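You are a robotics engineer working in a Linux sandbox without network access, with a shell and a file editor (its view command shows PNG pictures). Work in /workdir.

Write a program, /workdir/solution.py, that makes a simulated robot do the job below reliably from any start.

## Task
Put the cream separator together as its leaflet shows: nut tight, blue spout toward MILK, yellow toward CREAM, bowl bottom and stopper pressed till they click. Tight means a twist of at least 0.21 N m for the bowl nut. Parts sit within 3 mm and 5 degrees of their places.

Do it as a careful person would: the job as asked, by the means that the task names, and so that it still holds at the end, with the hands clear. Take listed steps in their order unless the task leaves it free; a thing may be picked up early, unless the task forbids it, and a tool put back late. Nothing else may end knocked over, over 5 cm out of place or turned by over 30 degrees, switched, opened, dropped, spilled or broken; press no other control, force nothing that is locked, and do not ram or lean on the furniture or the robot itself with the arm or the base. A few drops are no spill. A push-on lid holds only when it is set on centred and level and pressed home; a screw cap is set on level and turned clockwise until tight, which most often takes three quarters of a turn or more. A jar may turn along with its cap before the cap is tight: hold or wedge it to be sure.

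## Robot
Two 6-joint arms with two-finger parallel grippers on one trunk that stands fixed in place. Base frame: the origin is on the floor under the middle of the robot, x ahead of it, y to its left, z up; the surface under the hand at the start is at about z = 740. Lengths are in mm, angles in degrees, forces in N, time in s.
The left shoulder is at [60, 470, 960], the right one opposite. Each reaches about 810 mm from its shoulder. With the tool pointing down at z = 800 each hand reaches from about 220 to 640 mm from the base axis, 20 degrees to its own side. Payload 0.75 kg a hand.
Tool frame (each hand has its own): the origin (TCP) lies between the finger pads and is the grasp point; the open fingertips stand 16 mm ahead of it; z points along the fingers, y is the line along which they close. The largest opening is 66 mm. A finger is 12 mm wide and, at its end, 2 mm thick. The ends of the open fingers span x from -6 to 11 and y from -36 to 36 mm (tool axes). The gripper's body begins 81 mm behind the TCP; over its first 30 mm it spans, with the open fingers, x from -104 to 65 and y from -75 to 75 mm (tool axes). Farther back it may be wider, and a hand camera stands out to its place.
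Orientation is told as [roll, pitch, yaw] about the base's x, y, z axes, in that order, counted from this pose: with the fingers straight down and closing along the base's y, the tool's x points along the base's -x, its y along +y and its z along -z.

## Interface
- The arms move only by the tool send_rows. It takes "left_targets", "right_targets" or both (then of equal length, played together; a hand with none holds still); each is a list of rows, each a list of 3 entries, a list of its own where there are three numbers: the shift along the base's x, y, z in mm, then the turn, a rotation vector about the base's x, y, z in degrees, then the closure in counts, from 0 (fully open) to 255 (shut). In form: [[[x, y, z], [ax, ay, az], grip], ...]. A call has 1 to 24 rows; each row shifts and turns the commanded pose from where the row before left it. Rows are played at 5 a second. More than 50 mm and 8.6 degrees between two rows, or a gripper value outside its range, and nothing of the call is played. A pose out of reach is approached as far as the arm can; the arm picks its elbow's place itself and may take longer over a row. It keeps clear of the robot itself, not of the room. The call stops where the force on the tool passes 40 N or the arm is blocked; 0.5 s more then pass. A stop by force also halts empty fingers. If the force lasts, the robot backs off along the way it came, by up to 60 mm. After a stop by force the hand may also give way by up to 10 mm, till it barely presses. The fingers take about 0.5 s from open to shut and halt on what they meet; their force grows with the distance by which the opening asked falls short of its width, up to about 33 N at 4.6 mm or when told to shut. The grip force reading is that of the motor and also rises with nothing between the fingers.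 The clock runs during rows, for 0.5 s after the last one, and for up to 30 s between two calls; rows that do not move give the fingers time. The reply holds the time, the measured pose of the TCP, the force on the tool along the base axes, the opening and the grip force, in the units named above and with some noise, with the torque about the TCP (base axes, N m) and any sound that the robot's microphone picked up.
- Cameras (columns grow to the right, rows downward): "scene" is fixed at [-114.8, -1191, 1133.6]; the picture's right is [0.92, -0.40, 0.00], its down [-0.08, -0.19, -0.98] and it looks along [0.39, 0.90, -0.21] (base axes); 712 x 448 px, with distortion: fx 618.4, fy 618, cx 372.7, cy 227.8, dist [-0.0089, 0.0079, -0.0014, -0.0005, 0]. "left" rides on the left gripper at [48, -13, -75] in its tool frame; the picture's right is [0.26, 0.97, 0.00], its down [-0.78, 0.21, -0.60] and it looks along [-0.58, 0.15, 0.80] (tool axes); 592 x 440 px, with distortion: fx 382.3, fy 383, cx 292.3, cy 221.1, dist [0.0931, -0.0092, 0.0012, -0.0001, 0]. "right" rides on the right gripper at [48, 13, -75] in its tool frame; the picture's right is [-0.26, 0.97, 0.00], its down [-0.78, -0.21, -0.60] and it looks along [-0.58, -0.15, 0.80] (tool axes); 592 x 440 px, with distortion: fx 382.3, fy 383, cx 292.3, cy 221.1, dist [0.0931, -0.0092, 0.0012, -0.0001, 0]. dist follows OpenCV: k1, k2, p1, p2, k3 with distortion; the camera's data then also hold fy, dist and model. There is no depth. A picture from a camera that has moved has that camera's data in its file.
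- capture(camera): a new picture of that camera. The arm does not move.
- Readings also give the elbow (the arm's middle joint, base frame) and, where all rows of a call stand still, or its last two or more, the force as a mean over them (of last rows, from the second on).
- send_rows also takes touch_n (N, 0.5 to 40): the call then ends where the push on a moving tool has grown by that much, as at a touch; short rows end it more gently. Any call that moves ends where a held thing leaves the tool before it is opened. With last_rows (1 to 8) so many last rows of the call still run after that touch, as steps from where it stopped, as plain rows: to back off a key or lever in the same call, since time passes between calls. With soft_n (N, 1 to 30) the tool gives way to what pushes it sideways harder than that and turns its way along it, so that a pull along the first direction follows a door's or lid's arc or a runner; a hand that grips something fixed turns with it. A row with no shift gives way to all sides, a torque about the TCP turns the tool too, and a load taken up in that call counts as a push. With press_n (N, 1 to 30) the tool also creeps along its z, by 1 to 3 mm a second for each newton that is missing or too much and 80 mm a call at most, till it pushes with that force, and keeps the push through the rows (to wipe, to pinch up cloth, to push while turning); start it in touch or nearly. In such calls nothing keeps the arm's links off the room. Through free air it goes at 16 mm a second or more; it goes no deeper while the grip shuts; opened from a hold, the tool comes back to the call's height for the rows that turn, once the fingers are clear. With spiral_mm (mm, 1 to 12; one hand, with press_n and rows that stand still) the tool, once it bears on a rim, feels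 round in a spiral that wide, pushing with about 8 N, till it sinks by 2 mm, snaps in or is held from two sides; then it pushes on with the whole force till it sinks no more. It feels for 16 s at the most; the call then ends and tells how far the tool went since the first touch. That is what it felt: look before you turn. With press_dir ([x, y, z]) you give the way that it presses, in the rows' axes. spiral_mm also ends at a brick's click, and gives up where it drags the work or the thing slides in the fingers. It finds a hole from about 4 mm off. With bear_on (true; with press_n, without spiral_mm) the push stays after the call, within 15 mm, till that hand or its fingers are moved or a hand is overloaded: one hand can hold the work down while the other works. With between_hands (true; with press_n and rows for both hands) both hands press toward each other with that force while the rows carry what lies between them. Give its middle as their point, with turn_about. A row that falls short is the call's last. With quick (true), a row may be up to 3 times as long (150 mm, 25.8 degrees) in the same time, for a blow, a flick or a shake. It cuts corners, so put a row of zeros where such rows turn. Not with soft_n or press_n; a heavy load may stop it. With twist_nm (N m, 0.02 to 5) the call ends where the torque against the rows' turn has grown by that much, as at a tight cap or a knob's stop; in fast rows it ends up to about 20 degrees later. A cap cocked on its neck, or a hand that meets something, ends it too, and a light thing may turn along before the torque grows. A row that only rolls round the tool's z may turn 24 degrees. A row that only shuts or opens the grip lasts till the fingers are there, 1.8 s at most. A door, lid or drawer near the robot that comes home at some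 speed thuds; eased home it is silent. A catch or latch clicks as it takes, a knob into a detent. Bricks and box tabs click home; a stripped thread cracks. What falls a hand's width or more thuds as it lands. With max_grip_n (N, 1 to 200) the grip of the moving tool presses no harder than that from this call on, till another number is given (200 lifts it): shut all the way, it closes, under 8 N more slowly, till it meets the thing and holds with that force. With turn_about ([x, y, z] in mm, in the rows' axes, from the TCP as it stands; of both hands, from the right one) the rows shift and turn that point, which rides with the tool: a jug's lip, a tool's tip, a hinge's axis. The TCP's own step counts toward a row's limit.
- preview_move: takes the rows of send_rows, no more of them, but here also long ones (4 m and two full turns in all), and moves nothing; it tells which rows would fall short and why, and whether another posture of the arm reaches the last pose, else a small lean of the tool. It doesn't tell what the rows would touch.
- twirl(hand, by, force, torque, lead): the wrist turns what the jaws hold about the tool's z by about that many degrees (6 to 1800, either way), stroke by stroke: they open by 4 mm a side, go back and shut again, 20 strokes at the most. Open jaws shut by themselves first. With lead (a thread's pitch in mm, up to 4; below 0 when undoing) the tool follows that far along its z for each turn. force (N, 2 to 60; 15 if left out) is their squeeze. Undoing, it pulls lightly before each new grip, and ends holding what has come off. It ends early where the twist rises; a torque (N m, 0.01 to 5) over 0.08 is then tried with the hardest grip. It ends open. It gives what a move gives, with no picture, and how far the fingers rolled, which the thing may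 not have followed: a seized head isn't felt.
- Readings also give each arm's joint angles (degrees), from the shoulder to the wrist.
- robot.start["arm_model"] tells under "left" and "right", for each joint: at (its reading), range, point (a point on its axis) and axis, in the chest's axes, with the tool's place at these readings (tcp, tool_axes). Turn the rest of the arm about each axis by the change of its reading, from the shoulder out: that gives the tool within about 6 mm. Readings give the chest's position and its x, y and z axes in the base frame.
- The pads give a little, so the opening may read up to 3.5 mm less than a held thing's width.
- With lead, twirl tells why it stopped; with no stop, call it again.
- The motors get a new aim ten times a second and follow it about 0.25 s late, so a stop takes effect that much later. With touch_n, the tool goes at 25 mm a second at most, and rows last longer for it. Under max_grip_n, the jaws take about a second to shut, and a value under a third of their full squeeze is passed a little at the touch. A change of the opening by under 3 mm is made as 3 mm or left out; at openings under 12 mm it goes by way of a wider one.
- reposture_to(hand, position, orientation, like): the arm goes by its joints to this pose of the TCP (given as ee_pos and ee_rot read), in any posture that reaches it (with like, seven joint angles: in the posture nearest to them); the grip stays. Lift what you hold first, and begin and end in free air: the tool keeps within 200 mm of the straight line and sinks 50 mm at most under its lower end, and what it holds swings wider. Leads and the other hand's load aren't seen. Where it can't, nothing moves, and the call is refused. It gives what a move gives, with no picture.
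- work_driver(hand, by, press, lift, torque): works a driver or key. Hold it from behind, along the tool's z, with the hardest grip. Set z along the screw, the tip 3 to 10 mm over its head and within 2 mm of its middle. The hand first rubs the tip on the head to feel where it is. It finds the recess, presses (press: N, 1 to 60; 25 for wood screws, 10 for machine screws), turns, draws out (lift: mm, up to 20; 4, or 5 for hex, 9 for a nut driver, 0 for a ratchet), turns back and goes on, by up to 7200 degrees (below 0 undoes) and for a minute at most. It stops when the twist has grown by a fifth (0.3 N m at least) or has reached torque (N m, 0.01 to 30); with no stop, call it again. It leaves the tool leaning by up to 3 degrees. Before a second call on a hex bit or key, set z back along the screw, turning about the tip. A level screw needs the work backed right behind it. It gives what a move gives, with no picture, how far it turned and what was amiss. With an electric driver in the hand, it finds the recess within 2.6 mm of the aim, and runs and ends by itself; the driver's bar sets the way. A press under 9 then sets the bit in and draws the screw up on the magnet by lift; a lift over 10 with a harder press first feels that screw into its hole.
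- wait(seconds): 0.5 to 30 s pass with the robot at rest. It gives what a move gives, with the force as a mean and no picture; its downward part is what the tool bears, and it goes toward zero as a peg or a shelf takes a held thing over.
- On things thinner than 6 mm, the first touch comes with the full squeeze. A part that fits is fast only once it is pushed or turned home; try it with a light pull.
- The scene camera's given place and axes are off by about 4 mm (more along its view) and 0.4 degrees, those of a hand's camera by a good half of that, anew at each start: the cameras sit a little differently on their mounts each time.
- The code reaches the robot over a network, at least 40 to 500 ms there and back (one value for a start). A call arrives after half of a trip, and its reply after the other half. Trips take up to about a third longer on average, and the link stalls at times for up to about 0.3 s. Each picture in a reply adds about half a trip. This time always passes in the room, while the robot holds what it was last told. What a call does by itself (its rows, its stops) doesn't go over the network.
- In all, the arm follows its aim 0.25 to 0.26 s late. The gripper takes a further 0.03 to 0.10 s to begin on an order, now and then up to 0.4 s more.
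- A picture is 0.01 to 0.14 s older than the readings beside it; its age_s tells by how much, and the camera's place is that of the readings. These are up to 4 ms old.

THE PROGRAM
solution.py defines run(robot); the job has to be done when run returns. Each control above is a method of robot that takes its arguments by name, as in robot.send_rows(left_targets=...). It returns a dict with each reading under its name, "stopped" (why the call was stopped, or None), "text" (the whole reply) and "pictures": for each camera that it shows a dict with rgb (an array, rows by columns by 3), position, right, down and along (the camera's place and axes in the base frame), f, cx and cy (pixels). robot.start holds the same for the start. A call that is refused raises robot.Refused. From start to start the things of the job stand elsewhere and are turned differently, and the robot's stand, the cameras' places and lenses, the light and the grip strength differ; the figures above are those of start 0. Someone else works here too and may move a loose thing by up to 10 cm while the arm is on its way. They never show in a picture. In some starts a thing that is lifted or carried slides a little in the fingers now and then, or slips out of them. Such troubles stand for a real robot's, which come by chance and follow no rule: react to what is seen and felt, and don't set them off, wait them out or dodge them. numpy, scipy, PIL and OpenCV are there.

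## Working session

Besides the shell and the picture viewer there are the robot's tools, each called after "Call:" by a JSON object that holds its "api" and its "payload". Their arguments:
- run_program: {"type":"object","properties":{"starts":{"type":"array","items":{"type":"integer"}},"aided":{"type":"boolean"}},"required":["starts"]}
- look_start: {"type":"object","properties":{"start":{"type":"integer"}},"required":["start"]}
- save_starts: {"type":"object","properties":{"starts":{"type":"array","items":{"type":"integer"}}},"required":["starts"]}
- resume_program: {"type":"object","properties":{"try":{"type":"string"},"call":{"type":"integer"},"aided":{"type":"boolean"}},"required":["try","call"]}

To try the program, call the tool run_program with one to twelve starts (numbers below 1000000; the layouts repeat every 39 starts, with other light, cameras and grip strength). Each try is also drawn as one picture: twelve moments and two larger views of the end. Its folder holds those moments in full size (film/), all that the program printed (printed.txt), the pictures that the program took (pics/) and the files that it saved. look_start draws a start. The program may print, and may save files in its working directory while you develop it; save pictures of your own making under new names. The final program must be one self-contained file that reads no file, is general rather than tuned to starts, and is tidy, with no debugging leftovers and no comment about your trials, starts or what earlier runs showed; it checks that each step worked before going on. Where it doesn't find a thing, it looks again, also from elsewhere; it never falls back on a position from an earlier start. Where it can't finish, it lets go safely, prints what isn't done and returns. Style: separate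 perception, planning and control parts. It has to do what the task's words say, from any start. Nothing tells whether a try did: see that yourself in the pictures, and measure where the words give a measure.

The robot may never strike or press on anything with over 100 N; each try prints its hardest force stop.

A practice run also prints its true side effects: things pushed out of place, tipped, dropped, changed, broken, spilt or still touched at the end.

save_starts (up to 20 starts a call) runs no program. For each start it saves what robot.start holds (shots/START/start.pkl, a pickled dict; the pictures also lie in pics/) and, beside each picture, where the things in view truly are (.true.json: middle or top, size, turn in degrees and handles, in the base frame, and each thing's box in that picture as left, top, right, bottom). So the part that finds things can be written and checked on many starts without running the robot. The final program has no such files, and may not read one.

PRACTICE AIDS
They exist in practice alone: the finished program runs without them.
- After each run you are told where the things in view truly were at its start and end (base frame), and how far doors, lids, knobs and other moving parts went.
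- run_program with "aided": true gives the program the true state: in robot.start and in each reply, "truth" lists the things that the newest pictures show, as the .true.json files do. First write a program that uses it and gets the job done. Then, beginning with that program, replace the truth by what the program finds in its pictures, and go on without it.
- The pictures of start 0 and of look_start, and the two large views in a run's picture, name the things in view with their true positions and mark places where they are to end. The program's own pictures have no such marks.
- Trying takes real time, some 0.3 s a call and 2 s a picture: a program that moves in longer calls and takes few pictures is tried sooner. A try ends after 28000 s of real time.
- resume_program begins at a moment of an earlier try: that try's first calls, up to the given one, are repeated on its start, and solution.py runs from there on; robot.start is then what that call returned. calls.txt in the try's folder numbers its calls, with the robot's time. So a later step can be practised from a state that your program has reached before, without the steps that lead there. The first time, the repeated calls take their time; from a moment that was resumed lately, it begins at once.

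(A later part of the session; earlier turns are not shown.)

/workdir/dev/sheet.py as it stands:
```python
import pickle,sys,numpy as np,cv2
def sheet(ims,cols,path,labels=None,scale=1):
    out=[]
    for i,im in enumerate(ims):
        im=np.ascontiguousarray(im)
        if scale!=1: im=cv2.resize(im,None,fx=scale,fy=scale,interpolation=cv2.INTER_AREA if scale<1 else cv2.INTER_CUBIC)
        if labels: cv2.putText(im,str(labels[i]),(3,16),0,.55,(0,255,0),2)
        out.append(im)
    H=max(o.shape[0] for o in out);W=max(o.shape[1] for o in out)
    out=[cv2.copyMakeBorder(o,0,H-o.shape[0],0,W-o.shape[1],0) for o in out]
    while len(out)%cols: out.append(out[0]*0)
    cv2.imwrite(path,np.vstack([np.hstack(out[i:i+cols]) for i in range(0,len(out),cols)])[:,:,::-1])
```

```bash
cd /workdir; sed -n 420,790p src/60_skills.py
```

```text
        self.clear_height = top
        if not self.inspect():
            raise Trouble("the part doesn't show in the hand")
        for z in sorted({top - 7, *np.arange(step.entry + 8, top - 15, 22)}, reverse=True):
            arm.line(self.hand_for(aim(z)), step=12)
            note("down", z=z, miss=difference(self.load_pose, aim(z)), f=arm.force)
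        offs = twist_grid(*[steps(3, 0.25)] * 2)[:, :2]
        odds = np.exp(-(offs ** 2).sum(axis=1) / 2.5)
        for _ in range(14):
            off = offs[odds.argmax()]
            self.inspect()
            arm.settle(self.hand_for(aim(step.entry + 2.5, off)), self.foot)
            note("entry", miss=difference(self.load_pose, aim(step.entry + 2.5)), f=arm.force)
            if step.kind == "ring":
                return arm.settle(self.hand_for(aim(end)), self.foot)
            above = self.load_pose
            arm.line(self.hand_for(aim(step.entry - 4.5, off)), step=4, free=False)
            note("in", miss=difference(self.load_pose, aim(step.entry - 4)), f=arm.force)
            tried = ((above + self.load_pose) / 2 - aim(top))[:2, 3]
            odds *= 1 - 0.7 * np.exp(-((offs - tried) ** 2).sum(axis=1) / 1.7)
            if self.height < step.entry - 1.7:
                short = self.sink(aim(end), 2 if step.drop else 0.7)
                aside = np.linalg.norm((self.load_pose - aim(end))[:2, 3])
                if short < min((step.entry - end) / 2, 4) and (not step.thread or aside < 3.2):
                    return
            arm.line(self.hand_for(aim(step.entry + 7)), step=6, free=False)
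        raise Trouble("the part doesn't go down to its seat")

    def find_seated(self, step, picture):
        """A step's part as the picture shows it on or near its seat, or None."""
        thing = Thing(step.kind, self.seat(step), None)
        if step.kind == "stopper" and unit(picture.eye[:3, 3] - thing.place)[2] > np.cos(8 * DEG):
            return None
        others = [other for other in self.scene.things if other.placed and other is not self.topmost]
        found = find_near(picture, thing, others, 3 if step.play else 1.5, 7 + step.thread)
        note("seated", off=found and difference(found.pose, thing.pose), draw=(picture, [(thing.shape, found.pose)] if found else []))
        return found

    def sight_seated(self, step):
        """Looks for a step's part on the stack, from where the hand is and then from better places."""
        seat, shape, found = self.seat(step), SHAPES[step.kind], []
        top = apply(seat, np.array([50 * bool(shape.boxes), 0, shape.height]))
        eyes = [top + 190 * UP]
        for attempt in range(3):
            if attempt and not self.go_see(top, 190, shun=eyes):
                break
            picture = self.picture()
            eyes.append(picture.eye[:3, 3])
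            thing = self.find_seated(step, picture)
            self.scene.update(picture)
            found += [thing] if thing else []
            if thing and (is_down(thing, seat) or len(found) > 1):
                return thing
        return found[0] if found else None

    # ---------------------------------------------------------------- the nut

    def turn_nut(self, nut, sweep, **options):
        """Turns the hand about the nut's axis, clockwise, and follows the thread."""
        arm = self.arm
        angles = np.linspace(0, sweep, int(abs(sweep) / (8 * DEG)) + 2)[1:]
        poses = about(nut.pose, -angles) @ arm.pose
        poses[:, 2, 3] -= self.PITCH * np.maximum(angles, 0) / (2 * np.pi)
        arm.follow(arm.model.joints(poses), free=sweep < 0, **options)

    def nip_up(self, nut, idle):
        """Turns by small steps, which bound the twist. Returns the twist that the nut has borne twice.

        The fingers slide over the knurls, so the twist that they pass on rises and falls.
        """
        twists = [0.0]
        while len(twists) < 2 or (len(twists) < 16 and sorted(twists)[-2] < self.AMPLE):
            self.turn_nut(nut, 4 * DEG)
            twists.append(self.arm.twist - idle)
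        note("nip", twists=np.array(twists), idle=idle)
        return sorted(twists)[-2]

    def tighten(self, step):
        """Screws the nut down stroke by stroke, and nips it up."""
        nut, seat = self.find_seated(step, self.picture()) or self.sight_seated(step), self.seat(step)
        if nut is None:
            raise Trouble("the nut doesn't show on its thread")

        def raise_to(z):
            nut.pose = shift(z=np.clip(z - seat[2, 3], 0, step.thread)) @ seat

        raise_to(nut.place[2])
        side, hand, sweep = self.planner.stroke(nut)
        note("stroke", side=side, sweep=sweep / DEG, tilt=np.arccos(-hand[2, 2]) / DEG)
        self.use(side)
        arm, self.grip = self.arm, GRIPS["nut"]
        self.go_to(nut.pose @ hand @ shift(z=-45))
        arm.set_opening(self.grip.narrow)
        arm.line(nut.pose @ hand @ shift(z=-15))
        snug, idle, nips = False, [0.06], []
        for _ in range(int(9 * 2 * np.pi / sweep) + 6):
            arm.settle(nut.pose @ hand, across=1.2, up=1.2)
            seen = self.find_seated(step, self.picture())
            if seen is not None:
                raise_to((seen.place[2] + nut.place[2]) / 2)
            arm.set_opening(0)
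            if not self._feels_load():
                raise Trouble(f"the fingers closed to {arm.opening:.1f} mm")
            start = heading(arm.pose[:3, 1])
            if snug:
                nips.append(self.nip_up(nut, np.percentile(idle, 40)))
                if nips[-1] >= self.AMPLE or sum(nip > 1.15 * self.TIGHT for nip in nips) >= 3:
                    return self.let_go()
                snug = nips[-1] > 0.5 * self.TIGHT
            else:
                try:
                    self.turn_nut(nut, sweep, twist_nm=0.18)
                    idle.append(arm.twist)
                    snug = nut.place[2] < seat[2, 3] + 0.3
                except Stopped:
                    snug = True
                note("turned", twist=arm.twist, snug=snug, f=arm.force, z=nut.place[2] - TABLE)
            turned = wrap(start - heading(arm.pose[:3, 1]) - sweep / 2) + sweep / 2
            raise_to(nut.place[2] - self.PITCH * turned / (2 * np.pi))
            arm.relax()
            arm.set_opening(self.grip.narrow)
            self.turn_nut(nut, -turned)
        raise Trouble("the nut doesn't get tight")

    # ---------------------------------------------------------------- the job

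    def reach_down(self, side, hand):
        """Brings the shut fingers down to just above a pose."""
        self.use(side)
        self.arm.set_opening(0)
        self.go_to(shift(z=35) @ hand)
        self.arm.line(shift(z=12) @ hand)
        self.arm.settle(shift(z=4) @ hand)

    def withdraw(self, hand):
        for z in (10, 35):
            self.arm.retreat(shift(z=z) @ hand, free=z > 10)
        self.open_up()

    def press_home(self, thing):
        """Presses on the top of a part on the stack with the shut fingers."""
        top = apply(thing.pose, thing.shape.height * UP)
        side, hand = self.planner.poke(top, [self.topmost])
        self.reach_down(side, hand)
        self.arm.line(shift(z=-2) @ hand, step=4, free=False)
        note("poked", z=self.arm.pose[2, 3] - TABLE, miss=difference(self.arm.pose, hand), f=self.arm.force)
        self.press(apply(inverse(hand), top), top[2] - 8)
        self.withdraw(hand)

    def nudge_ring(self, ring, seat):
        """Pushes the low side of a ring that hangs on the boss inwards, so that its high side slips off that."""
        low = heading(ring.pose[:3, 2])
        inwards = -np.array([np.cos(low), np.sin(low), 0])
        foot = max(ring.place[2] - ring.shape.radius * np.sin(lean(ring.pose)), seat[2, 3])
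        way = 11 + max((seat[:3, 3] - ring.place) @ inwards, 0)
        beside = np.r_[seat[:2, 3], foot + 1.5] - (ring.shape.radius - 0.5 + way) * inwards
        close = [self.base, self.on_stack("bottom"), self.topmost]
        side, hand = self.planner.poke(beside, close, low + np.array([90, -90]) * DEG)
        self.reach_down(side, hand)
        self.arm.settle(hand)
        for inside in (way - 5, way, 0):
            self.arm.line(pose(inside * inwards) @ hand, step=4, free=False)
            note("nudge", miss=difference(self.arm.pose, pose(inside * inwards) @ hand), low=low / DEG, f=self.arm.force)
        self.withdraw(hand)

    def put_on(self, step):
        self.make_room(step)
        self.insert(step, *self.fetch(step))
        if step.clicks and step.onto == "base":
            self.press(self.foot, TABLE + step.seat - 3)
        if step.thread:
            self.arm.push(-4 * UP, self.foot)
            self.turn_nut(Thing(step.kind, aimed(self.load_pose, UP), None), 60 * DEG)
        try:
            self.let_go()
        finally:
            self.stack(step)

    def stack(self, step):
        """Enters a step's part in the scene as standing in its seat."""
        self.topmost = Thing(step.kind, self.seat(step), spread(1, 1, 0.5))
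        self.topmost.placed = True
        self.scene.things.append(self.topmost)

    def finish(self, step):
        """Tightens or presses home a part that is on the stack, and checks by sight that it sits in its place."""
        if step.thread:
            self.tighten(step)
        seat, thing = self.seat(step), self.sight_seated(step)
        if thing and step.clicks and not self.link.clicked:
            self.press_home(thing)
            if not self.link.clicked:
                raise Trouble("the part doesn't click")
            thing = self.sight_seated(step)
        for _ in range(4):
            if thing and step.kind == "ring" and not is_down(thing, seat):
                self.nudge_ring(thing, seat)
                thing = self.sight_seated(step)
        if not thing or not is_down(thing, seat):
            raise Trouble("the part doesn't show in its seat")
        if step.play:
            note("misfit", share=misfit(thing, seat_of(step, self.base, self.milk)), off=difference(thing.pose, seat_of(step, self.base, self.milk)))
            if not self.sits_well(step, thing):
                raise Trouble("the part stands askew in its seat")
            self.topmost.pose = pose(np.r_[thing.place[:2], seat[2, 3]], aimed(thing.pose, UP))

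    def sits_well(self, step, thing):
        """At first, leaves a good margin for what comes on top. The float can also stray within its chamber."""
        allowed = min(0.75 + 0.05 * self.attempt, 0.9) if step.play else np.inf
        seats = [seat_of(step, self.base, self.milk)] + [self.seat(step)] * (step.kind == "float")
        return is_down(thing, self.seat(step)) and all(misfit(thing, seat) < allowed for seat in seats)

    def free_hand(self):
        """Sets down what the hand holds, or else opens it, and takes it away from things."""
        arm = self.arm
        arm.relax()
        if self.load and self._feels_load():
            self.lift_clear()
            self.inspect()
            held = Thing(self.load[0], self.load_pose, None)
            return self.set_down(*self.planner.refuge(self.side, held, self.load[1], self.grip, self.area))
        self.drop_load()

    def drop_load(self):
        arm = self.arm
        if self.load:
            self.scene.suspect(self.load_pose[:3, 3])
        self._set_load(None)
        if arm.opening < arm.FULL_OPENING - 2:
            arm.set_opening(max(arm.opening, self.grip.narrow))
            self.back_off()

    def recover(self, step):
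        """After a trouble: frees the hand and finds out whether the step's part has stayed on the stack."""
        over_seat = self.load and np.linalg.norm((self.load_pose[:3, 3] - self.base.place)[:2]) < 45
        try:
            self.free_hand()
        except Trouble as trouble:
            print(f"{step.name}: {trouble}")
            self.drop_load()
        if self.topmost is None and over_seat and step.kind in self.scene.missing():
            self.stack(step)
        if self.topmost is not None:
            thing = self.sight_seated(step)
            if not (thing and (self.sits_well(step, thing) or step.clicks or step.thread or step.kind == "ring")):
                self.scene.things.remove(self.topmost)
                self.topmost = None
                if thing:
                    self.scene.add_loose(thing)
                else:
                    self.scene.suspect(self.base.place)

    def do(self, step):
        self.topmost, self.attempt = None, 0
        self.link.heard.clear()
        while self.attempt < 10:
            try:
                if self.attempt:
                    self.recover(step)
                if self.topmost is None:
                    self.put_on(step)
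                return self.finish(step)
            except Trouble as trouble:
                print(f"{step.name}: {trouble}")
                note("TROUBLE", why=str(trouble))
                self.attempt += 4 if isinstance(trouble, Impasse) else 1
        raise Trouble(f"gave up on the {step.name}")

    # ---------------------------------------------------------------- the last check

    def sight_stack(self):
        """Looks at the stack from each nozzle's side. The hidden float is taken to have moved with its chamber."""
        pictures = []
        for outwards in turn(2, self.milk + np.array([0, np.pi]))[:, :3, 0]:
            if self.go_see(self.base.place + 60 * outwards + 150 * UP, 280, side_on=unit(outwards + UP)):
                pictures.append(self.look())
        before = self.on_stack("chamber").place
        for kind in ("blue", "yellow", "chamber", "can"):
            thing = self.on_stack(kind)
            at = find_in_stack(pictures, thing, [other for other in self.scene.things if other is not thing])
            if at is None:
                raise Trouble(f"the {STEP_OF[kind].name} doesn't show in its seat")
            thing.pose = at
        self.on_stack("float").pose = pose(self.on_stack("chamber").place - before) @ self.on_stack("float").pose
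        self.on_stack("stopper").pose = self.seat(STEP_OF["stopper"])
        note("checked", draw=(pictures[0], [(t.shape, t.pose) for t in self.scene.things if t.kind in ("blue", "yellow", "can")]))
        note("checked2", draw=(pictures[-1], [(t.shape, t.pose) for t in self.scene.things if t.kind in ("blue", "yellow", "can")]))

    def turn_spout(self, spout, angle):
        side, hands = self.planner.swivel(spout, angle)
        note("swivel", side=side, angle=angle / DEG, tilt=np.arccos(-hands[0][2, 2]) / DEG, hand=hands[0][:3, 2])
        self.reach_down(side, hands[0])
        self.arm.follow(self.arm.model.joints(hands), free=False)
        note("swivelled", miss=difference(self.arm.pose, hands[-1]), f=self.arm.force)
        clear = about(spout.pose, -np.sign(angle) * 7 * DEG) @ hands[-1]
        self.arm.line(clear, step=5, free=False)
        self.withdraw(clear)

    def centre_stack(self):
        """Slides the can towards the axis, and a little beyond. The parts under it follow within their play."""
        step, chamber, can = STEP_OF["can"], self.on_stack("chamber"), self.on_stack("can")
        way = (self.base.place - (chamber.place + self.on_stack("float").place) / 2)[:2]
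        carry = self.planner.carry(can, Goal(can.pose, 0))
        if carry is None:
            raise Trouble("no arm can take hold of the can")
        self.scene.things.remove(can)
        self.scene.add_loose(Thing("can", can.pose, None))
        try:
            self.grasp(self.scene.loose("can")[0], carry)
            self.inspect()
            for beyond in (1.2, 0):
                place = np.r_[chamber.place[:2] + way + beyond * unit(way), TABLE + step.seat + step.drop]
                self.arm.settle(self.hand_for(pose(place, aimed(self.load_pose, UP))), self.foot, across=0.6, up=2)
                note("centred", at=self.load_pose[:3, 3] - self.base.place, aim=place - self.base.place, f=self.arm.force)
        finally:
            self.let_go()
            self.scene.things = [thing for thing in self.scene.things if thing.kind != "can"] + [can]

    def trim(self):
        """Checks the parts with play once more, since pressing may have shifted or turned them, and sets them right."""
        for done in range(8):
            try:
                self.sight_stack()
                misses = {step: difference(self.on_stack(step.kind).pose, seat_of(step, self.base, self.milk))
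                          for step in STEPS if step.play}
                note("misses", **{step.kind: miss[[0, 1, 5]] / [1, 1, DEG] for step, miss in misses.items()})
                shifted = max(np.hypot(*miss[:2]) for miss in misses.values()) / 3
                spout = max((STEP_OF["blue"], STEP_OF["yellow"]), key=lambda step: abs(misses[step][5]))
                turned = abs(misses[spout][5]) / (5 * DEG)
                if max(shifted, turned) < min(0.78 + 0.03 * done, 0.9):
                    return
                if turned > shifted:
                    self.turn_spout(self.on_stack(spout.kind), -misses[spout][5])
                else:
                    self.centre_stack()
            except Trouble as trouble:
                print(f"last check: {trouble}")
                note("TROUBLE", why=str(trouble))
                self.drop_load()
        raise Trouble("the parts don't all stand true in their seats")

    def stand_back(self):
        """Lets go of everything and takes both hands away."""
        for action in (self.free_hand, self.drop_load, self.park):
            try:
                action()
            except Trouble as trouble:
                print(f"while standing back: {trouble}")


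def run(robot):
    assembler = Assembler(robot)
    left = [step.name for step in STEPS] + ["last check"]
    try:
        assembler.prepare()
        for step in STEPS:
            assembler.do(step)
            left.pop(0)
        assembler.trim()
        left.pop(0)
    except Exception as trouble:
        print(trouble)
        note("FAULT", why=traceback.format_exc())
    assembler.stand_back()
    print("Not done: " + ", ".join(left) if left else "The separator is put together.")
```

```bash
cd /workdir; cat src/15_shapes.py; cat dev/t83.py; cat dev/e17.py; cat dev/e19.py
```

```text
# ======================================================================================
# The parts' shapes
# ======================================================================================

class Box:
    """A box with rounded edges, between two corners in a frame. It stands out from something along its x."""

    def __init__(self, frame, low, high, rounding=0.0):
        self.pose = frame @ pose(np.add(low, high) / 2)
        self.core, self.rounding = np.subtract(high, low) / 2 - rounding, rounding
        self.points = apply(self.pose, twist_grid(steps(1, 0.5), (-1, 1), (-1, 1))[:, :3] * (self.core + rounding))

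    def distance(self, points):
        beyond = np.abs(apply(inverse(self.pose), points)) - self.core
        return np.linalg.norm(np.maximum(beyond, 0), axis=-1) + np.minimum(beyond.max(axis=-1), 0) - self.rounding

    def silhouette(self, eye):
        """The lines that bound the box as the eye sees it, without those at its root."""
        eye = apply(inverse(self.pose), eye)
        for axis, side in itertools.product(np.eye(3), (1, -1)):
            normal = side * np.cross(axis, eye)
            normal = side * unit(np.cross(axis, eye - np.sign(normal) * self.core))
            middle = np.sign(normal) * self.core + self.rounding * normal
            if normal[0] >= 0:
                yield apply(self.pose, np.array([middle - axis * self.core, middle + axis * self.core]))


class Shape:
    """A body of revolution about z, with boxes that stand out from it, or just a set of straight edges.

    The outline runs (radius, height) up the inside and down the outside. Soft corners show no edge in a picture.
    """

    CELL, MARGIN = 0.25, 40.0

    def __init__(self, outline=(), soft=(), boxes=(), edges=()):
        self.outline = np.array(list(outline) + list(outline[:1]), float).reshape(-1, 2)
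        self.rims = [corner for corner in outline if corner[0] > 0 and corner not in soft]
        self.boxes, self.edges = list(boxes), np.array(edges, float)
        corners = list(outline) + [(np.hypot(x, y), z) for box in boxes for x, y, z in box.points]
        self.radius, self.height = np.max(corners + [(0, 0)], axis=0)
        self.girth = self.outline[:, 0].max(initial=0)

    def hides(self, points, eye):
        """Whether the round body lies between each point and the eye."""
        ray, far = unit(eye - points), np.linalg.norm(eye - points, axis=1, keepdims=True)
        start, run = self.outline[:-1], np.diff(self.outline, axis=0)
        flat = run[:, 1] == 0
        aa, ab, bb = ((u[:, :2] * v[:, :2]).sum(1, keepdims=True)
                      for u, v in ((ray, ray), (ray, points), (points, points)))
        slope = run[:, 0] / np.where(flat, 1, run[:, 1])
        radius, growth = start[:, 0] + slope * (points[:, 2:] - start[:, 1]), slope * ray[:, 2:]
        a, b, c = aa - growth ** 2, ab - radius * growth, bb - radius ** 2
        with np.errstate(all="ignore"):
            t = (start[:, 1] - points[:, 2:]) / ray[:, 2:]
            share = (np.sqrt(aa * t * t + 2 * ab * t + bb) - start[:, 0]) / run[:, 0]
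            hit = flat & (t > 0.6) & (t < far) & (share > 0) & (share < 1)
            root = np.sqrt(b * b - a * c)
            for t in ((root - b) / a, (-root - b) / a):
                share = (points[:, 2:] + t * ray[:, 2:] - start[:, 1]) / run[:, 1]
                hit |= ~flat & (t > 0.6) & (t < far) & (share > 0) & (share < 1) & (root > 0.5 * np.abs(a))
        return hit.any(axis=1)

    def contour(self, eye, step, rims=True, boxes=True):
        """Points and directions, about a step apart, of the edges that show from the eye."""
        points, directions = [np.zeros((0, 3))], [np.zeros((0, 3))]
        lines = list(self.edges) + [line for box in self.boxes if boxes for line in box.silhouette(eye)]
        if rims:
            for r, z in self.rims:
                angles = np.linspace(0, 2 * np.pi, max(12, int(2 * np.pi * r / step)), endpoint=False)
                points.append(np.c_[r * np.cos(angles), r * np.sin(angles), np.full(len(angles), z)])
                directions.append(np.c_[-np.sin(angles), np.cos(angles), 0 * angles])
            for (r0, z0), (r1, z1) in zip(self.outline, self.outline[1:]):
                if z0 - z1 > 2:
                    grazing = (r0 + (r1 - r0) * (eye[2] - z0) / (z1 - z0)) / max(np.hypot(*eye[:2]), 1e-6)
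                    if abs(grazing) < 1:
                        lines += [apply(turn(2, heading(eye) + side * np.arccos(grazing)),
                                        np.array([[r0, 0, z0], [r1, 0, z1]])) for side in (-1, 1)]
        for a, b in lines:
            count = int(np.linalg.norm(b - a) / step) + 1
            points.append(a + (np.arange(count)[:, None] + 0.5) / count * (b - a))
            directions.append(np.tile(unit(b - a), (count, 1)))
        points, directions = np.vstack(points), np.vstack(directions)
        seen = ~self.hides(points, eye)
        return points[seen], directions[seen]

    def distance(self, points):
        """How far points are from the body; below zero inside it."""
        nearest = np.full(points.shape[:-1], np.inf)
        if len(self.outline):
            place = np.stack([np.hypot(points[..., 0], points[..., 1]), points[..., 2] + self.MARGIN])
            cells = np.clip(np.rint(place / self.CELL).astype(int).T, 0, np.array(self._field.shape) - 1).T
            nearest = self._field[cells[0], cells[1]] + np.abs(place - cells * self.CELL).max(axis=0)
        return np.min([nearest] + [box.distance(points) for box in self.boxes], axis=0)

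    @cached_property
    def points(self):
        """Points along the round body's rims."""
        return np.vstack([circle_points(r, z, int(8 + r / 3)) for r, z in self.outline[:-1]])

    @cached_property
    def skin(self):
        """Points over the round body's faces."""
        return np.vstack([circle_points(r, z, int(8 + r / 3)) for r, z in (self.outline[:-1] + self.outline[1:]) / 2])

    @cached_property
    def _field(self):
        solid = np.zeros((int((self.radius + self.MARGIN) / self.CELL),
                          int((self.height + 2 * self.MARGIN) / self.CELL)), np.uint8)
        cv2.fillPoly(solid, [np.rint((self.outline[:, ::-1] + [self.MARGIN, 0]) / self.CELL).astype(np.int32)], 1)
        return self.CELL * (ndimage.distance_transform_edt(1 - solid) - ndimage.distance_transform_edt(solid))


def spout_shape(height):
    return Shape([(51.5, height - 11), (45.8, height - 11), (45.8, height), (49.1, height), (50.1, height - 7),
                  (54.9, height - 7), (54.9, 0), (51.5, 0)],
                 boxes=[Box(shift(102, 0, height - 29.8) @ turn(1, 8 * DEG), (-49, -11, -9), (0, 11, 9), 2.7)])


SHAPES = {
    "base": Shape([(0, 83), (3, 83), (5.7, 78.8), (5.7, 68.9), (11.9, 68.9), (11.9, 66), (48, 66), (50.1, 61.7),
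                   (50.1, 57.9), (55.9, 57.9), (55.9, 51.9), (49.9, 51.9), (49.9, 8), (59.9, 8), (59.9, 0), (0, 0)],
                  soft=[(50.1, 61.7)], boxes=[Box(turn(2, a), (59, -12, 0), (78, 12, 6), 0.8) for a in (0, np.pi)]),
    "bottom": Shape([(0, 92), (4.9, 92), (5.8, 89), (5.8, 76.2), (8, 76.2), (9.9, 72), (9.9, 35), (13.5, 35),
                     (13.5, 19), (35.8, 19), (37.7, 16), (37.7, 8), (43, 8), (43, 0), (0, 0)]),
    "ring": Shape([(38.3, 0), (38.3, 4.8), (43.4, 4.8), (43.4, 0)]),
    "disc": Shape([(10.4, 14), (10.4, 22), (13.5, 22), (13.5, 14), (17, 14), (32.9, 0), (30.8, 0), (14.8, 14)]),
    "hood": Shape([(10.6, 57), (10.6, 65), (18, 65), (18, 54.3), (41.9, 33.9), (41.9, 0), (38.6, 0), (38.6, 31)]),
    "nut": Shape([(6.1, 0), (6.1, 14), (15.8, 14), (15.8, 0)]),
    "blue": spout_shape(65),
    "yellow": spout_shape(53),
    "chamber": Shape([(4.7, 0), (4.7, 12.9), (25.4, 12.9), (25.4, 39), (27.1, 39), (28.5, 12.9), (55, 12.9), (55, 0)]),
    "float": Shape([(0, 24), (5.9, 24), (5.9, 9.7), (22, 9.7), (22, 0), (0, 0)]),
    "can": Shape([(6.4, 0), (6.4, 26.5), (8.9, 29.8), (11, 29.8), (11, 15.8), (39.9, 15.8), (62.4, 41), (62.4, 78),
                  (64.9, 78), (64.9, 42.9), (42.6, 15.4), (34.1, 11), (34.1, 0)],
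                 soft=[(62.4, 41), (64.9, 42.9), (42.6, 15.4)]),
    "stopper": Shape([(0, 88), (7.8, 88), (9.2, 86.5), (9.2, 68), (4, 68), (4, 19), (10.7, 19), (10.7, 15.7),
                      (6, 15.7), (6, 3), (4.5, 0), (0, 0)], soft=[(9.2, 86.5), (6, 3)]),
    "holder": Shape([(6.6, 0), (6.6, 22), (24, 22), (24, 0)]),
    "leaflet": Shape(boxes=[Box(turn(1, 26.6 * DEG), (-7, -215, 0), (150, 215, 300))]),
    "rest": Shape([(0, 8), (60, 8), (60, 0), (0, 0)]),
}


def finger_shape(opening):
    """The fingers' edges that stand out against the background, in the hand frame."""
    edges = np.array([[(5.4, 2.9, -1.5), (11.8, 15.9, -32.7)], [(2.9, 0, 0), (-4.1, -0.1, -0.3)],
                      [(-5.7, 0.2, -3), (-24.5, 5.4, -55)]]) + [0, opening / 2, 0]
    return Shape(edges=[edge * [1, side, 1] for side in (-1, 1) for edge in edges])


def finger_corners(opening):
    """For each finger, the corners of its tip and of its root, in the hand frame."""
    tip = [(-4.6, 0, 0), (4.6, 0, 0), (4.6, 2, 0), (-4.6, 2, 0)]
    root = [(-26.7, 6, -61), (18.6, 5, -66), (18.6, 29.8, -66), (-26.7, 25, -61)]
    return np.array([(np.array([tip, root]) + [0, opening / 2, 0]) * [1, side, 1] for side in (-1, 1)])
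from lib import *
def plan(w,thing,step):
    w.scene.things.append(thing); p=w.planner; goal=goal_of(step,w.base,w.milk); t=time.time()
    c=p.carry(thing,goal); r=p.relay(thing,goal,w.area,p); h=None if c or r else p.relay(thing,goal,w.area,p,half_way=True)
    r_=r or h
    print(thing.kind,(thing.place-w.base.place).round(),round(lean(thing.pose)/DEG),'direct',c and round(c.cost,1),'relay',r and round(r[0],1),'half',h and round(h[0],1), r_ and (r_[2].side,r_[1].pose[:3,3].round(),round(np.arccos(-(thing.pose@r_[2].pick)[2,2])/DEG),round(np.arccos(-(r_[1].pose@r_[2].place)[2,2])/DEG)),"pick",np.round(p.pick_cost(thing)),round(time.time()-t))
    w.scene.things.remove(thing); return bool(c or r_)
def lay(kind,x,y,tilt,h):
    at=pose([x,y,0])@turn(2,h)@turn(1,tilt*DEG); return shift(z=TABLE-apply(at,part_points(kind))[:,2].min())@at
if __name__=='__main__':
    w=ck('049_start256','step4')
    plan(w,Thing('disc',lay('disc',464,-26,180,0),None),STEPS[4])
    rng=np.random.default_rng(0)
    for kind,k,tilts in (('float',11,(138,138,138,138,180)),('hood',6,(90,90,127,127,127,180,180))):
        w=ck('049_start254',f'step{k}'); w.scene.things.remove(w.scene.loose(kind)[0])
        for tilt in tilts:
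            while True:
                at=lay(kind,*(w.base.place[:2]+rng.uniform(-170,170,2)),tilt,rng.uniform(0,7))
                P=apply(at,part_points(kind))
                if min(t.shape.distance(apply(inverse(t.pose),P)).min() for t in w.planner.things)>0: break
            plan(w,Thing(kind,at,None),STEPS[k])


def after_slip(robot,run,k,side,n,last):
    import glob
    w=restore(sorted(glob.glob(f'/workdir/runs/{run}*'))[0]+f'/ck_step{k}.pkl',robot); step=STEPS[k]; DEV.calls=n
    for a in w.arms.values(): a.lose_count()
    w.side=side; w.grip=GRIPS[step.kind]; w.topmost=None; w.arm.grip=255
    w.scene.remove(w.scene.loose(step.kind)[0]); w._set_load((step.kind,np.eye(4)))
    try:
        w.recover(step)
        for step in STEPS[k:last+1]: w.do(step)
    except Trouble as t: print(t)
    w.stand_back()
CASES=(('039_start217',8,569,8),('039_start219',8,732,8),('039_start218',0,89,0),('039_start221',11,694,11))
def run(robot):
    for name,k,n,last in CASES:
        f=open(f'/workdir/runs/{name}/calls.pkl','rb')
        for _ in range(n): r=pickle.load(f)
        if np.allclose(r[3]['right_ee_pos'],robot.start['right_ee_pos'],atol=3) and np.allclose(r[3]['left_ee_pos'],robot.start['left_ee_pos'],atol=3):
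            return after_slip(robot,name,k,'right' if 'right_targets' in r[2] else 'left',n,last)
    print('no case')


CASES=(('049_start256',4,369,4),('049_start247',13,762,13))
def run(robot):
    import glob
    for name,k,n,last in CASES:
        f=open(f'/workdir/runs/{name}/calls.pkl','rb')
        for _ in range(n): r=pickle.load(f)
        st=r[3].get('state',r[3])
        if all(np.allclose(st[h+'_ee_pos'],robot.start[h+'_ee_pos'],atol=3) for h in HANDS): break
    else: return print('no case')
    w=restore(f'/workdir/runs/{name}/ck_step{k}.pkl',robot)
    try:
        for step in STEPS[k:last+1]: w.do(step)
        if last==13: w.trim()
    except Trouble as t: print(t)
    w.stand_back()
```

```bash
cd /workdir; sed -n 215,544p src/25_scene.py
```

```text
        contours = ((picture, *picture.contour(shape, guess, 9, (), boxes=False)) for picture in pictures)
        return sum(picture.agreement(points, directions, guess[None])[0] * min(share / 0.6, 1)
                   for picture, points, directions, share in contours)

    def agree(a, b):
        return np.linalg.norm(axis_difference(a, b) * [1, 1, 1, 40, 40, 40]) < 9

    def sight(picture, guess):
        for reach in (1.5, 0.75):
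            seen = picture.fit(shape, guess, spread(4, 4, 4), reach * wiggles, others, boxes=False)
            if seen is None:
                return None
            guess = seen.pose
        paint = circle_points(*looks.paint) if kind == "stopper" else shape.skin
        seen.colour = picture.colour(apply(guess, paint), [*others, Thing(kind, guess, None)])
        plain = seen.support > looks.support and seen.share > 0.3 and is_borne(shape, guess, others, 10)
        known = any(other.kind == kind and np.linalg.norm(other.place - guess[:3, 3]) < 5.5 for other in others)
        return seen if plain and not known and seen.colour is not None and looks.colour(*seen.colour) else None

    if kind == "stopper":
        sources = [knob_guesses(pictures)] + [stem_guesses(pictures, can) for can in others if can.kind == "can"]
    else:
        sources = [rim_guesses(picture, shape) for picture in pictures]
    guesses = itertools.chain(*sources)
    guesses = [g for g in guesses if (g[2, 2] > -0.5 or kind not in REVERSIBLE) and is_borne(shape, g, others, 15)]
    options = [[]]
    for first in filter(None, (sight(pictures[-1], guess) for guess in sorted(guesses, key=promise)[-10:])):
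        more = filter(None, (sight(picture, first.pose) for picture in pictures[:-1]))
        options.append([first] + [seen for seen in more if agree(seen.pose, first.pose)])
    return max(options, key=lambda sightings: sum(seen.support - 0.4 for seen in sightings))


def ink_blueness(base, middle, pictures):
    """Above 0 for a blue word about this heading on the base's wall, below for a brown one, 0 if none is seen."""
    angles, heights = np.meshgrid(middle + steps(16, 0.25) * DEG, np.arange(19, 25.5, 0.25))
    word = base.place + np.dstack([50.1 * np.cos(angles), 50.1 * np.sin(angles), heights])
    outwards = np.array([np.cos(middle), np.sin(middle), 0])
    for picture in sorted(pictures, key=lambda p: -unit(p.eye[:3, 3] - word[0, 64]) @ outwards):
        if (unit(picture.eye[:3, 3] - word[0, 64]) @ outwards > 0.25
                and picture.shows(word[::5, ::8].reshape(-1, 3), [base]).mean() > 0.9):
            tones = np.log(sample(picture.rgb, picture.pixels(word)) + 5)
            red, _, blue = cv2.split(tones - cv2.blur(tones, (31, 1)))
            if np.median(tones[..., 1] - tones[..., 0]) > -0.45 and red.std() > 0.05:
                return 1 - (red * blue).sum() / (red * red).sum()
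    return 0.0


def milk_heading(base, pictures):
    """The way that the label's blue word, MILK, points: square to the line of the tabs. None if it isn't seen."""
    line = heading(base.pose[:3, 0])
    for front in (line, line + np.pi):
        inks = [ink_blueness(base, front + side * 26 * DEG, pictures) for side in (1, -1)]
        note("inks", front=front / DEG, inks=inks)
        if abs(inks[0] - inks[1]) > 0.35:
            return front + np.sign(inks[0] - inks[1]) * np.pi / 2
    return None


def find_held(picture, held, others):
    """Sights a part in the hand near its last pose there, or where it may have slid or swung to between the pads.

    None if it doesn't show plainly, or if the other things hide much of it.
    """
    points, directions, _ = picture.contour(held.shape, held.pose, 12, (), boxes=False)
    if picture.shows(apply(held.pose, points), others).sum() <= 0.6 * len(points):
        note("held hidden")
        return None
    pads = picture.camera.model.hand_pose(picture.q) @ shift(z=-6)
    slides = nudged(np.eye(4), np.vstack([twist_grid(steps(8, 1), 0, np.arange(-4, 15), 0, steps(24, 1.5) * DEG),
                                          twist_grid(0, 0, np.arange(-2, 7), steps(14, 1) * DEG, steps(9, 1.5) * DEG)]))
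    poses = pads @ slides @ inverse(pads) @ held.pose
    guesses = held.pose, poses[picture.agreement(points, directions, poses).argmax()]
    found = [picture.fit(held.shape, guess, spread(3, 3, 4, 0.01), twist_grid(*[steps(reach, 0.75)] * 3), boxes=False)
             for guess, reach in zip(guesses, (3, 1.5))]
    scores = [seen.support - doubt if seen is not None and seen.support > needed else 0
              for seen, doubt, needed in zip(found, (0, 0.03), (0.82 * KINDS[held.kind].again, 0.43))]
    seen = found[np.argmax(scores)]
    note("held", scores=np.array([s.support if s else 0 for s in found]), moved=seen and axis_difference(seen.pose, held.pose), draw=(picture, [(held.shape, seen.pose)] if seen else []))
    if max(scores) == 0:
        return None
    if held.shape.boxes and (turned := picture.turned_to_fit(held.shape, seen.pose, 20 * DEG)) is not None:
        note("held nozzle", off=difference(turned, held.pose))
        seen.relative = inverse(picture.eye) @ turned
    return seen


def find_near(picture, thing, others, reach, rise):
    """A part as the picture shows it at its seat, or up to reach beside and rise above that; or None."""
    beside = [steps(reach, 0.75)] * 2
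    if thing.kind == "stopper":
        fits = [(spread(2, 3, 2), twist_grid(*beside, (0, 3), *[steps(4, 0.8) * DEG] * 2), 0)]
    else:
        fits = [(spread(2, 0.3, 0.2), twist_grid(*beside), 0),
                (spread(2, 3, 2), twist_grid(*beside, np.arange(-1.5, rise, 0.75)), 0.03)]
    if thing.kind == "ring":
        fits.append((spread(2, 2, 3), twist_grid(*[steps(6, 1)] * 2, (3, 5, 7), *[steps(9, 3) * DEG] * 2), 0.03))
    if thing.kind == "disc":
        fits.append((spread(2, 0.3, 0.2), twist_grid(*beside, -DISC_PITCH), 0))
    sightings = [picture.fit(thing.shape, thing.pose, doubt, tries, others, boxes=False) for doubt, tries, _ in fits]
    if sightings[0] is None:
        return None
    scores = [seen.support * min(seen.share / sightings[0].share, 1) - handicap if seen else 0
              for seen, (_, _, handicap) in zip(sightings, fits)]
    note("near", s=[seen and (round(seen.support, 2), round(seen.share, 2), (seen.pose - thing.pose)[:3, 3].round(1)) for seen in sightings])
    best = sightings[np.argmax(scores)]
    in_view = 0.45 if thing.kind in ("ring", "disc") else 0.22
    if max(scores) < 0.4 or best.share < in_view or best.pose[2, 3] < thing.place[2] - 3.5:
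        return None
    colour = picture.colour(apply(best.pose, circle_points(*KINDS[thing.kind].paint)), others)
    if colour is not None and not KINDS[thing.kind].colour(*colour):
        return None
    at = picture.turned_to_fit(thing.shape, best.pose) if thing.shape.boxes else best.pose
    return None if at is None else Thing(thing.kind, at, None)


def find_in_stack(pictures, thing, others):
    """The pose of a part with play as pictures of the whole stack show it, or None."""
    fits = [picture.fit(thing.shape, thing.pose, spread(2, 0.3, 0.2), twist_grid(*[steps(4.5, 0.75)] * 2), others,
                        boxes=False) for picture in pictures]
    note("stack", kind=thing.kind, s=[seen and (round(seen.support, 2), round(seen.share, 2), (seen.pose - thing.pose)[:3, 3].round(1)) for seen in fits])
    places = [seen.pose[:2, 3] for seen in fits if seen is not None and seen.support > 0.42]
    if not places:
        return None
    at = pose(np.r_[np.mean(places, axis=0), thing.place[2]], thing.pose)
    facing = max(pictures, key=lambda picture: picture.eye[:3, 3] @ at[:3, 0])
    return facing.turned_to_fit(thing.shape, at) if thing.shape.boxes else at


def find_leaflet(base, pictures):
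    """The leaflet that stands behind the base, by its foot and its slanting sides."""
    at = pose(base.place + [200, 0, 0])
    for edges, tries in (([[(0, -170, 1), (0, 170, 1)]], twist_grid(steps(70, 2), about_z=steps(12, 0.5) * DEG)),
                         ([[(0, y, 1), (80, y, 158)] for y in (-210, 210)], twist_grid(y=steps(90, 2)))):
        poses = nudged(at, tries)
        contour = Shape(edges=edges).contour(np.zeros(3), 8)
        at = poses[sum(np.maximum(picture.agreement(*contour, poses), 0) ** 2 for picture in pictures).argmax()]
    return Thing("leaflet", at, None)


class Scene:
    """What stands where. Every sighting also serves to work out the arms' errors.

    Former things no longer stand where they were sighted. Odds tell, over the table, where to look for a missing one.
    """

    FLOOR = np.diag(spread(0.2, 0.3, 0.25, 0.25) ** 2)
    GRID = twist_grid(np.arange(230, 760, 25), np.arange(-720, 460, 25), TABLE + 5)[:, :3]

    def __init__(self, cameras):
        self.cameras = cameras
        self.things = []
        self.former = []
        self.fixtures = []
        self.in_hand = None
        self.odds = np.ones(len(self.GRID))

    def all_of(self, kind):
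        return [thing for thing in self.things if thing.kind == kind]

    def loose(self, kind):
        return [thing for thing in self.all_of(kind) if not thing.placed]

    def remove(self, thing):
        if thing in self.things:
            self.things.remove(thing)
            self.former.append(thing)

    def add_loose(self, thing):
        thing.anchor, thing.doubt = thing.pose, spread(3, 3, 5)
        self.things.append(thing)

    def suspect(self, place):
        """Something has gone astray near this place."""
        distance = np.linalg.norm((self.GRID - place)[:, :2], axis=1)
        self.odds += 4 * np.exp(-(distance / 110) ** 2) + 0.5 * np.exp(-distance / 200)

    def likeliest_spot(self):
        """Among or near the known things, but not under one of them."""
        outline = self.outline()
        odds = self.odds * [np.exp(min(cv2.pointPolygonTest(outline, p[:2], True) + 30, 0) / 25) for p in self.GRID]
        for thing in self.things + self.fixtures:
            local = apply(inverse(thing.pose), self.GRID)
            covered = np.linalg.norm(local[:, :2], axis=1) < thing.shape.girth + 10
            odds[(covered & (thing.kind != "stopper")) | (thing.shape.distance(local) < 10)] = 0
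        distance = np.linalg.norm(self.GRID[:, None] - self.GRID, axis=2)
        return self.GRID[(np.exp(-(distance / 45) ** 2) @ odds).argmax()]

    def outline(self):
        """The hull of all places where things have stood."""
        return cv2.convexHull(np.array([thing.place[:2] for thing in self.things + self.former], np.float32))

    def rule_out(self, spot):
        self.odds *= 1 - 0.7 * np.exp(-(np.linalg.norm(self.GRID - spot, axis=1) / 60) ** 2)

    def _expected(self, kind):
        return KINDS[kind].count - (kind == self.in_hand)

    def missing(self):
        return [kind for kind in KINDS if len(self.all_of(kind)) < self._expected(kind)]

    def lost(self, kinds):
        """Those of the kinds that are missing and have been seen before."""
        return [kind for kind in self.missing() if kind in kinds and any(thing.kind == kind for thing in self.former)]

    def summit(self):
        tops = [apply(thing.pose, thing.shape.height * UP) for thing in self.things if thing.placed]
        return max(tops, key=lambda top: top[2])

    def trace(self, kind, pictures):
        """Adds a part that leans or lies anyhow, if two pictures agree on it. Returns its seeming middle, or None."""
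        sightings = find_astray(pictures, kind, self.things)
        note("astray", s=[(round(seen.support, 2), seen.pose[:3, 3].round(), seen.pose[:3, 2].round(2)) for seen in sightings], draw=sightings and (pictures[-1], [(SHAPES[kind], sightings[0].pose)]))
        if len(sightings) > 1:
            self.add_loose(Thing(kind, sightings[0].pose, None))
            self.things[-1].sightings = sightings[::-1]
            self.adjust()
        return apply(sightings[0].pose, SHAPES[kind].height / 2 * UP) if sightings else None

    def _keep_best(self):
        self.things = [thing for kind in KINDS
                       for thing in sorted(self.all_of(kind), key=lambda t: -t.evidence)[:self._expected(kind)]]

    def _take_in(self, picture, kinds, rough=False):
        """Adds the things of these kinds that the picture shows."""
        known = [thing for thing in self.things if thing.placed or thing.kind not in kinds]
        for kind, seen in detect(picture, kinds, rough, known):
            reach = 10 if not rough else 45 if KINDS[kind].count > 1 else 90
            near = [thing for thing in self.loose(kind) if np.linalg.norm((thing.place - seen.pose[:3, 3])[:2]) < reach]
            if not near:
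                near.append(Thing.on_table(kind, seen.pose))
                self.things += near
            if not near[0].shown_in(picture):
                near[0].sightings.append(seen)

    def _sight(self, picture, thing, held):
        """Fits a thing near where it is thought to be; None where it is out of view."""
        middle = apply(inverse(picture.eye) @ thing.pose, np.array([0, 0, thing.shape.height / 2]))
        if not (40 < middle[2] < 450 and np.hypot(*middle[:2]) < middle[2] + thing.shape.radius):
            return None
        others = [other for other in [*self.things, *held] if other is not thing
                  and np.linalg.norm(other.place - thing.place) < 350]
        seen = picture.fit(thing.shape, thing.pose, spread(3, 2, 1, 3), twist_grid(*[steps(3, 0.75)] * 2), others,
                           boxes=False)
        if seen is not None:
            seen.colour = picture.colour(apply(seen.pose, circle_points(*KINDS[thing.kind].paint)), others)
        return seen

    def _note_view(self, picture):
        """Takes from a picture which way nozzles and tabs point, and which parts of the table have been seen."""
        for thing in self.things:
            if thing.shape.boxes and thing.shown_in(picture):
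                thing.orient(picture, [other for other in self.things if other is not thing
                                       and np.linalg.norm(other.place - thing.place) < 200])
        near = np.linalg.norm(self.GRID - picture.eye[:3, 3], axis=1) < 480
        seen = picture.shows(self.GRID[near], self.things)
        around = np.mean([picture.shows(self.GRID[near] + off) for off in circle_points(40, 10, 8)], axis=0)
        self.odds[near] *= 1 - 0.85 * seen * around ** 4

    def survey(self, pictures):
        """Finds all things anew: first roughly, then with the arms' errors known from that."""
        for rough in (True, True, False):
            self.things, self.former = [], []
            for picture in pictures:
                self._take_in(picture, KINDS, rough)
            self._keep_best()
            self.adjust(12)
        for picture in pictures:
            self._note_view(picture)

    def update(self, picture, held=()):
        """Sights the known things, drops those that should show in the picture but don't, and adds missing ones."""
        for thing in [thing for thing in self.things if thing.sightings or not thing.placed]:
            seen, needed = self._sight(picture, thing, held), KINDS[thing.kind].again
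            if seen is not None and seen.share > 0.15 and seen.support > needed:
                thing.sightings.append(seen)
            elif seen is not None and seen.share > 0.6 and seen.support < 0.75 * needed and not thing.placed:
                note("gone", kind=thing.kind, s=seen.support, share=seen.share, draw=(picture, [(thing.shape, thing.pose)]))
                self.remove(thing)
                self.suspect(thing.place)
        if self.missing():
            self._take_in(picture, self.missing())
            self._keep_best()
        self.adjust()
        self._note_view(picture)

    def renew(self, thing):
        """The thing, moved to its last sighting if the earlier ones don't agree with that."""
        seen = thing.sightings[-1]
        if np.linalg.norm(axis_difference(seen.pose, thing.pose) * [1, 1, 0, 40, 40, 0]) < 2:
            return thing
        moved = Thing(thing.kind, aimed(pose(seen.pose[:3, 3], thing.pose), seen.pose[:3, 2]), thing.doubt)
        moved.anchor, moved.sightings, moved.votes = thing.anchor, [thing.sightings.pop()], thing.votes
        self.remove(thing)
        self.things.append(moved)
        self.adjust()
        return moved

    def adjust(self, rounds=4):
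        """Fits the arms' errors and the things' poses to all sightings."""
        things = [thing for thing in self.things + self.former if thing.sightings]
        size = len(ArmModel.SPREAD)
        first = size * len(self.cameras)
        prior = 1 / np.concatenate([ArmModel.SPREAD] * len(self.cameras) + [t.doubt for t in things]) ** 2
        for done in range(rounds):
            normal = np.diag(prior)
            pull = -prior * np.concatenate([camera.model.errors for camera in self.cameras]
                                           + [axis_difference(t.pose, t.anchor) for t in things])
            for n, camera in enumerate(self.cameras):
                pairs = [(k, seen) for k, thing in enumerate(things) for seen in thing.sightings
                         if seen.camera is camera]
                if not pairs:
                    continue
                q = np.array([seen.q for _, seen in pairs])
                poses = camera.model.hand_pose(q) @ np.array([seen.in_hand for _, seen in pairs])
                twists = camera.model.error_twists(q)
                twists[..., :3] += np.cross(twists[..., 3:], poses[:, None, :3, 3])
                for (k, seen), at, twist in zip(pairs, poses, twists):
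                    miss = axis_difference(at, things[k].pose)
                    weight = seen.weight @ np.linalg.inv(3 * np.eye(6) + self.FLOOR @ seen.weight)
                    weight = weight / (1 + miss @ weight @ miss / (12 * 3.0 ** max(rounds - 5 - done, 0)))
                    rows = np.c_[twist.T, -np.eye(6)]
                    columns = np.r_[n * size:(n + 1) * size, first + 6 * k:first + 6 * k + 6]
                    normal[np.ix_(columns, columns)] += rows.T @ weight @ rows
                    pull[columns] -= rows.T @ weight @ miss
            step = np.linalg.solve(normal, pull)
            for camera, change in zip(self.cameras, step[:first].reshape(-1, size)):
                camera.model.errors += change
            for thing, change in zip(things, step[first:].reshape(-1, 6)):
                axis = thing.pose[:3, 2]
                thing.pose = nudged(thing.pose, np.r_[change[:3], change[3:] - (change[3:] @ axis) * axis])
```

```bash
cd /workdir; ls runs/053_start262 | head -50; sed -n 680,740p runs/053_start262/calls.txt | cut -c1-150; cat dev/lib.py; cat dev/harness.py
```

```text
calls.pkl
calls.txt
ck_step0.pkl
ck_step1.pkl
ck_step10.pkl
ck_step11.pkl
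ck_step2.pkl
ck_step3.pkl
ck_step4.pkl
ck_step5.pkl
ck_step6.pkl
ck_step7.pkl
ck_step8.pkl
ck_step9.pkl
film
film.png
n0031_before_grip.jpg
n0034_before_grip.jpg
n0042_held.jpg
n0044_held.jpg
n0056_before_grip.jpg
n0056_gone.jpg
n0059_searched.jpg
n0061_before_grip.jpg
n0064_before_grip.jpg
n0071_held.jpg
n0073_held.jpg
n0075_held.jpg
n0095_seated.jpg
n0098_before_grip.jpg
n0101_before_grip.jpg
n0107_held.jpg
n0109_held.jpg
n0122_before_grip.jpg
n0125_before_grip.jpg
n0132_held.jpg
n0134_held.jpg
n0139_held.jpg
n0150_seated.jpg
n0153_seated.jpg
n0155_before_grip.jpg
n0158_before_grip.jpg
n0164_held.jpg
n0166_held.jpg
n0169_held.jpg
n0188_seated.jpg
n0191_before_grip.jpg
n0194_before_grip.jpg
n0200_held.jpg
n0202_held.jpg
680 1128.0 s send_rows
681 1128.4 s capture
682 1129.9 s send_rows
683 1131.3 s send_rows
684 1131.7 s capture
685 1133.1 s send_rows
686 1134.2 s send_rows
687 1135.3 s send_rows
688 1136.6 s send_rows
689 1138.3 s send_rows
690 1138.6 s capture
691 1142.8 s send_rows
692 1143.8 s send_rows
693 1145.1 s send_rows
694 1146.2 s send_rows
695 1147.3 s send_rows
696 1148.8 s send_rows
697 1150.1 s send_rows
698 1152.7 s send_rows
699 1153.0 s capture
700 1159.3 s send_rows
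701 1159.7 s capture
702 1165.8 s send_rows
703 1166.9 s send_rows
704 1167.2 s capture
705 1168.6 s send_rows
706 1174.0 s send_rows
707 1174.4 s capture
708 1178.0 s send_rows
709 1178.4 s capture
710 1183.8 s send_rows
711 1188.0 s send_rows
712 1192.9 s send_rows
import sys,glob,pickle,json,time
sys.path.insert(0,'/workdir/dev')
from sheet import sheet
from prof import NAMES, objects
for f in sorted(glob.glob('/workdir/src/*.py')):
    exec(compile(open(f).read(),f,'exec'))
np.set_printoptions(precision=2,suppress=True,linewidth=220)
def truth(s):
    T={}
    for f in glob.glob(f'/workdir/shots/{s%39}/pics/*.true.json'):
        for t in json.load(open(f))['things']: T[(t['name'],tuple(t['centre']))]=t
    return list(T.values())
def read_pose(st,h):
    return pose(st[h+'_ee_pos'],Rotation.from_euler('xyz',st[h+'_ee_rot'],degrees=True).as_matrix())@pointing_down()
def load(path):
    L=pickle.load(open(path,'rb')); st=L['start']; cams={}
    for h in HANDS:
        cams[h]=Camera(ArmModel(st['arm_model'][h],np.array(st['chest position'])),st['pictures'][h],read_pose(st,h))
    P=[Picture.read(cams[e['cam']],e['pic'],e['state'][e['cam']+'_opening']) for e in L['log'] if 'pic' in e]
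    return L,cams,P
def draw(p,items,s=1,mask=False):
    im=p.rgb.astype(np.uint8)
    if mask: im=im.copy(); im[p.usable==0,2]=120
    im=cv2.resize(im,None,fx=s,fy=s,interpolation=cv2.INTER_CUBIC)
    for it in items:
        shape,at=it[:2]; col=it[2] if len(it)>2 else (0,255,255)
        X,_,_=p.contour(shape,at,4,())
        for u,v in (p.pixels(apply(at,X))+.5)*s-.5: cv2.circle(im,(int(round(u)),int(round(v))),1 if s>2 else 0,col,-1)
    return im[::-1,::-1]
exec(compile(open('/workdir/dev/harness.py').read(),'harness','exec'))
def note(what,draw=None,**k): os.environ.get("NOTE") and print(what,k)
def calls(run):
    f=open(sorted(glob.glob(f'/workdir/runs/{run}*'))[0]+'/calls.pkl','rb'); out=[]
    while True:
        try: out.append(pickle.load(f))
        except EOFError: return out
def pics(run,w,a=0,b=10**9):
    return {n:Picture.read(w.cameras[x['camera']],k['pic'],k['state'][x['camera']+'_opening']) for n,c,x,k in calls(run) if c=='capture' and a<=n<=b}
def ck(run,name): return restore(sorted(glob.glob(f'/workdir/runs/{run}*'))[0]+f'/ck_{name}.pkl')


import pickle, time, os, traceback
np.set_printoptions(precision=2,suppress=True,linewidth=220)
class DEV: n=0; calls=0; link=None; log=[]; t0=time.time(); quiet=False
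def dev_draw(p,items,s=1):
    im=cv2.resize(p.rgb.astype(np.uint8),None,fx=s,fy=s,interpolation=cv2.INTER_CUBIC)
    for shape,at in items:
        X,_,_=p.contour(shape,at,4,())
        for u,v in (p.pixels(apply(at,X))+.5)*s-.5: cv2.circle(im,(int(round(u)),int(round(v))),0,(0,255,255),-1)
    return im[::-1,::-1]
def note(what,draw=None,**k):
    out=[]
    for a,v in k.items():
        if isinstance(v,np.ndarray) and v.shape==(6,) and not a.startswith('q'): v=v/[1,1,1,DEG,DEG,DEG]
        if isinstance(v,np.ndarray) and a.startswith('q'): v=v/DEG
        out.append(f'{a}={v:.2f}' if isinstance(v,(float,np.floating)) else f'{a}={v}')
    if draw:
        cv2.imwrite(f'n{DEV.calls:04d}_{what.replace(" ","_")}.jpg',dev_draw(*draw)[:,:,::-1])
    line=f'[{DEV.calls}] {what} '+' '.join(out)
    open('notes.txt','a').write(line+'\n')
_call=Link.call
def _logged(self,control,**a):
    r=_call(self,control,**a); DEV.calls+=1
    keep={k:v for k,v in r.items() if k not in('pictures','truth')}
    if control=='capture': keep['pic']=r['pictures'][a['camera']]; keep['state']={k:v for k,v in self.readings.items() if k not in('pictures','truth')}
    pickle.dump((DEV.calls,control,a,keep),open('calls.pkl','ab'))
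    odd={k:v for k,v in r.items() if not k.startswith(('left_','right_','chest','right joints','left joints','stops so far','stopped in')) and k not in('text','time_s','pictures','truth') and v}
    if odd: note('reply',**{k.replace(' ','_'):v for k,v in odd.items()})
    return r
Link.call=_logged
class _P(pickle.Pickler):
    def persistent_id(s,o):
        if isinstance(o,type) and globals().get(o.__name__) is o: return ('g',o.__name__)
        if isinstance(o,Shape):
            for k,v in SHAPES.items():
                if v is o: return ('s',k)
        if isinstance(o,Link): return ('l',)
        if isinstance(o,Picture): return ('p',o.camera.model.shoulder[1]>0,o.rgb.astype(np.uint8),o.q,o.opening)
class _U(pickle.Unpickler):
    def persistent_load(s,i):
        if i[0]=='p':
            p=Picture(None,*i[2:]); s.pics.append((p,'left' if i[1] else 'right')); return p
        return globals()[i[1]] if i[0]=='g' else SHAPES[i[1]] if i[0]=='s' else s.link
def save(w,name):
    _P(open(f'ck_{name}.pkl','wb')).dump((w,DEV.calls)); note('checkpoint '+name,call=DEV.calls,t=time.time()-DEV.t0)
def restore(path,robot=None):
    u=_U(open(path,'rb')); u.link=robot and Link(robot); u.pics=[]
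    w,DEV.calls=u.load()
    for p,h in u.pics: p.camera=w.cameras[h]
    return w

_do=Assembler.do
def _do2(self,step):
    save(self,f'step{STEPS.index(step)}'); note('==== '+step.name); _do(self,step)
Assembler.do=_do2
def go_on(robot,run,k):
    import glob
    w=restore(sorted(glob.glob(f'/workdir/runs/{run}*'))[0]+f'/ck_step{k}.pkl',robot)
    try:
        for step in STEPS[k:]: w.do(step)
    except Trouble as t: print(t)
    w.stand_back()
```

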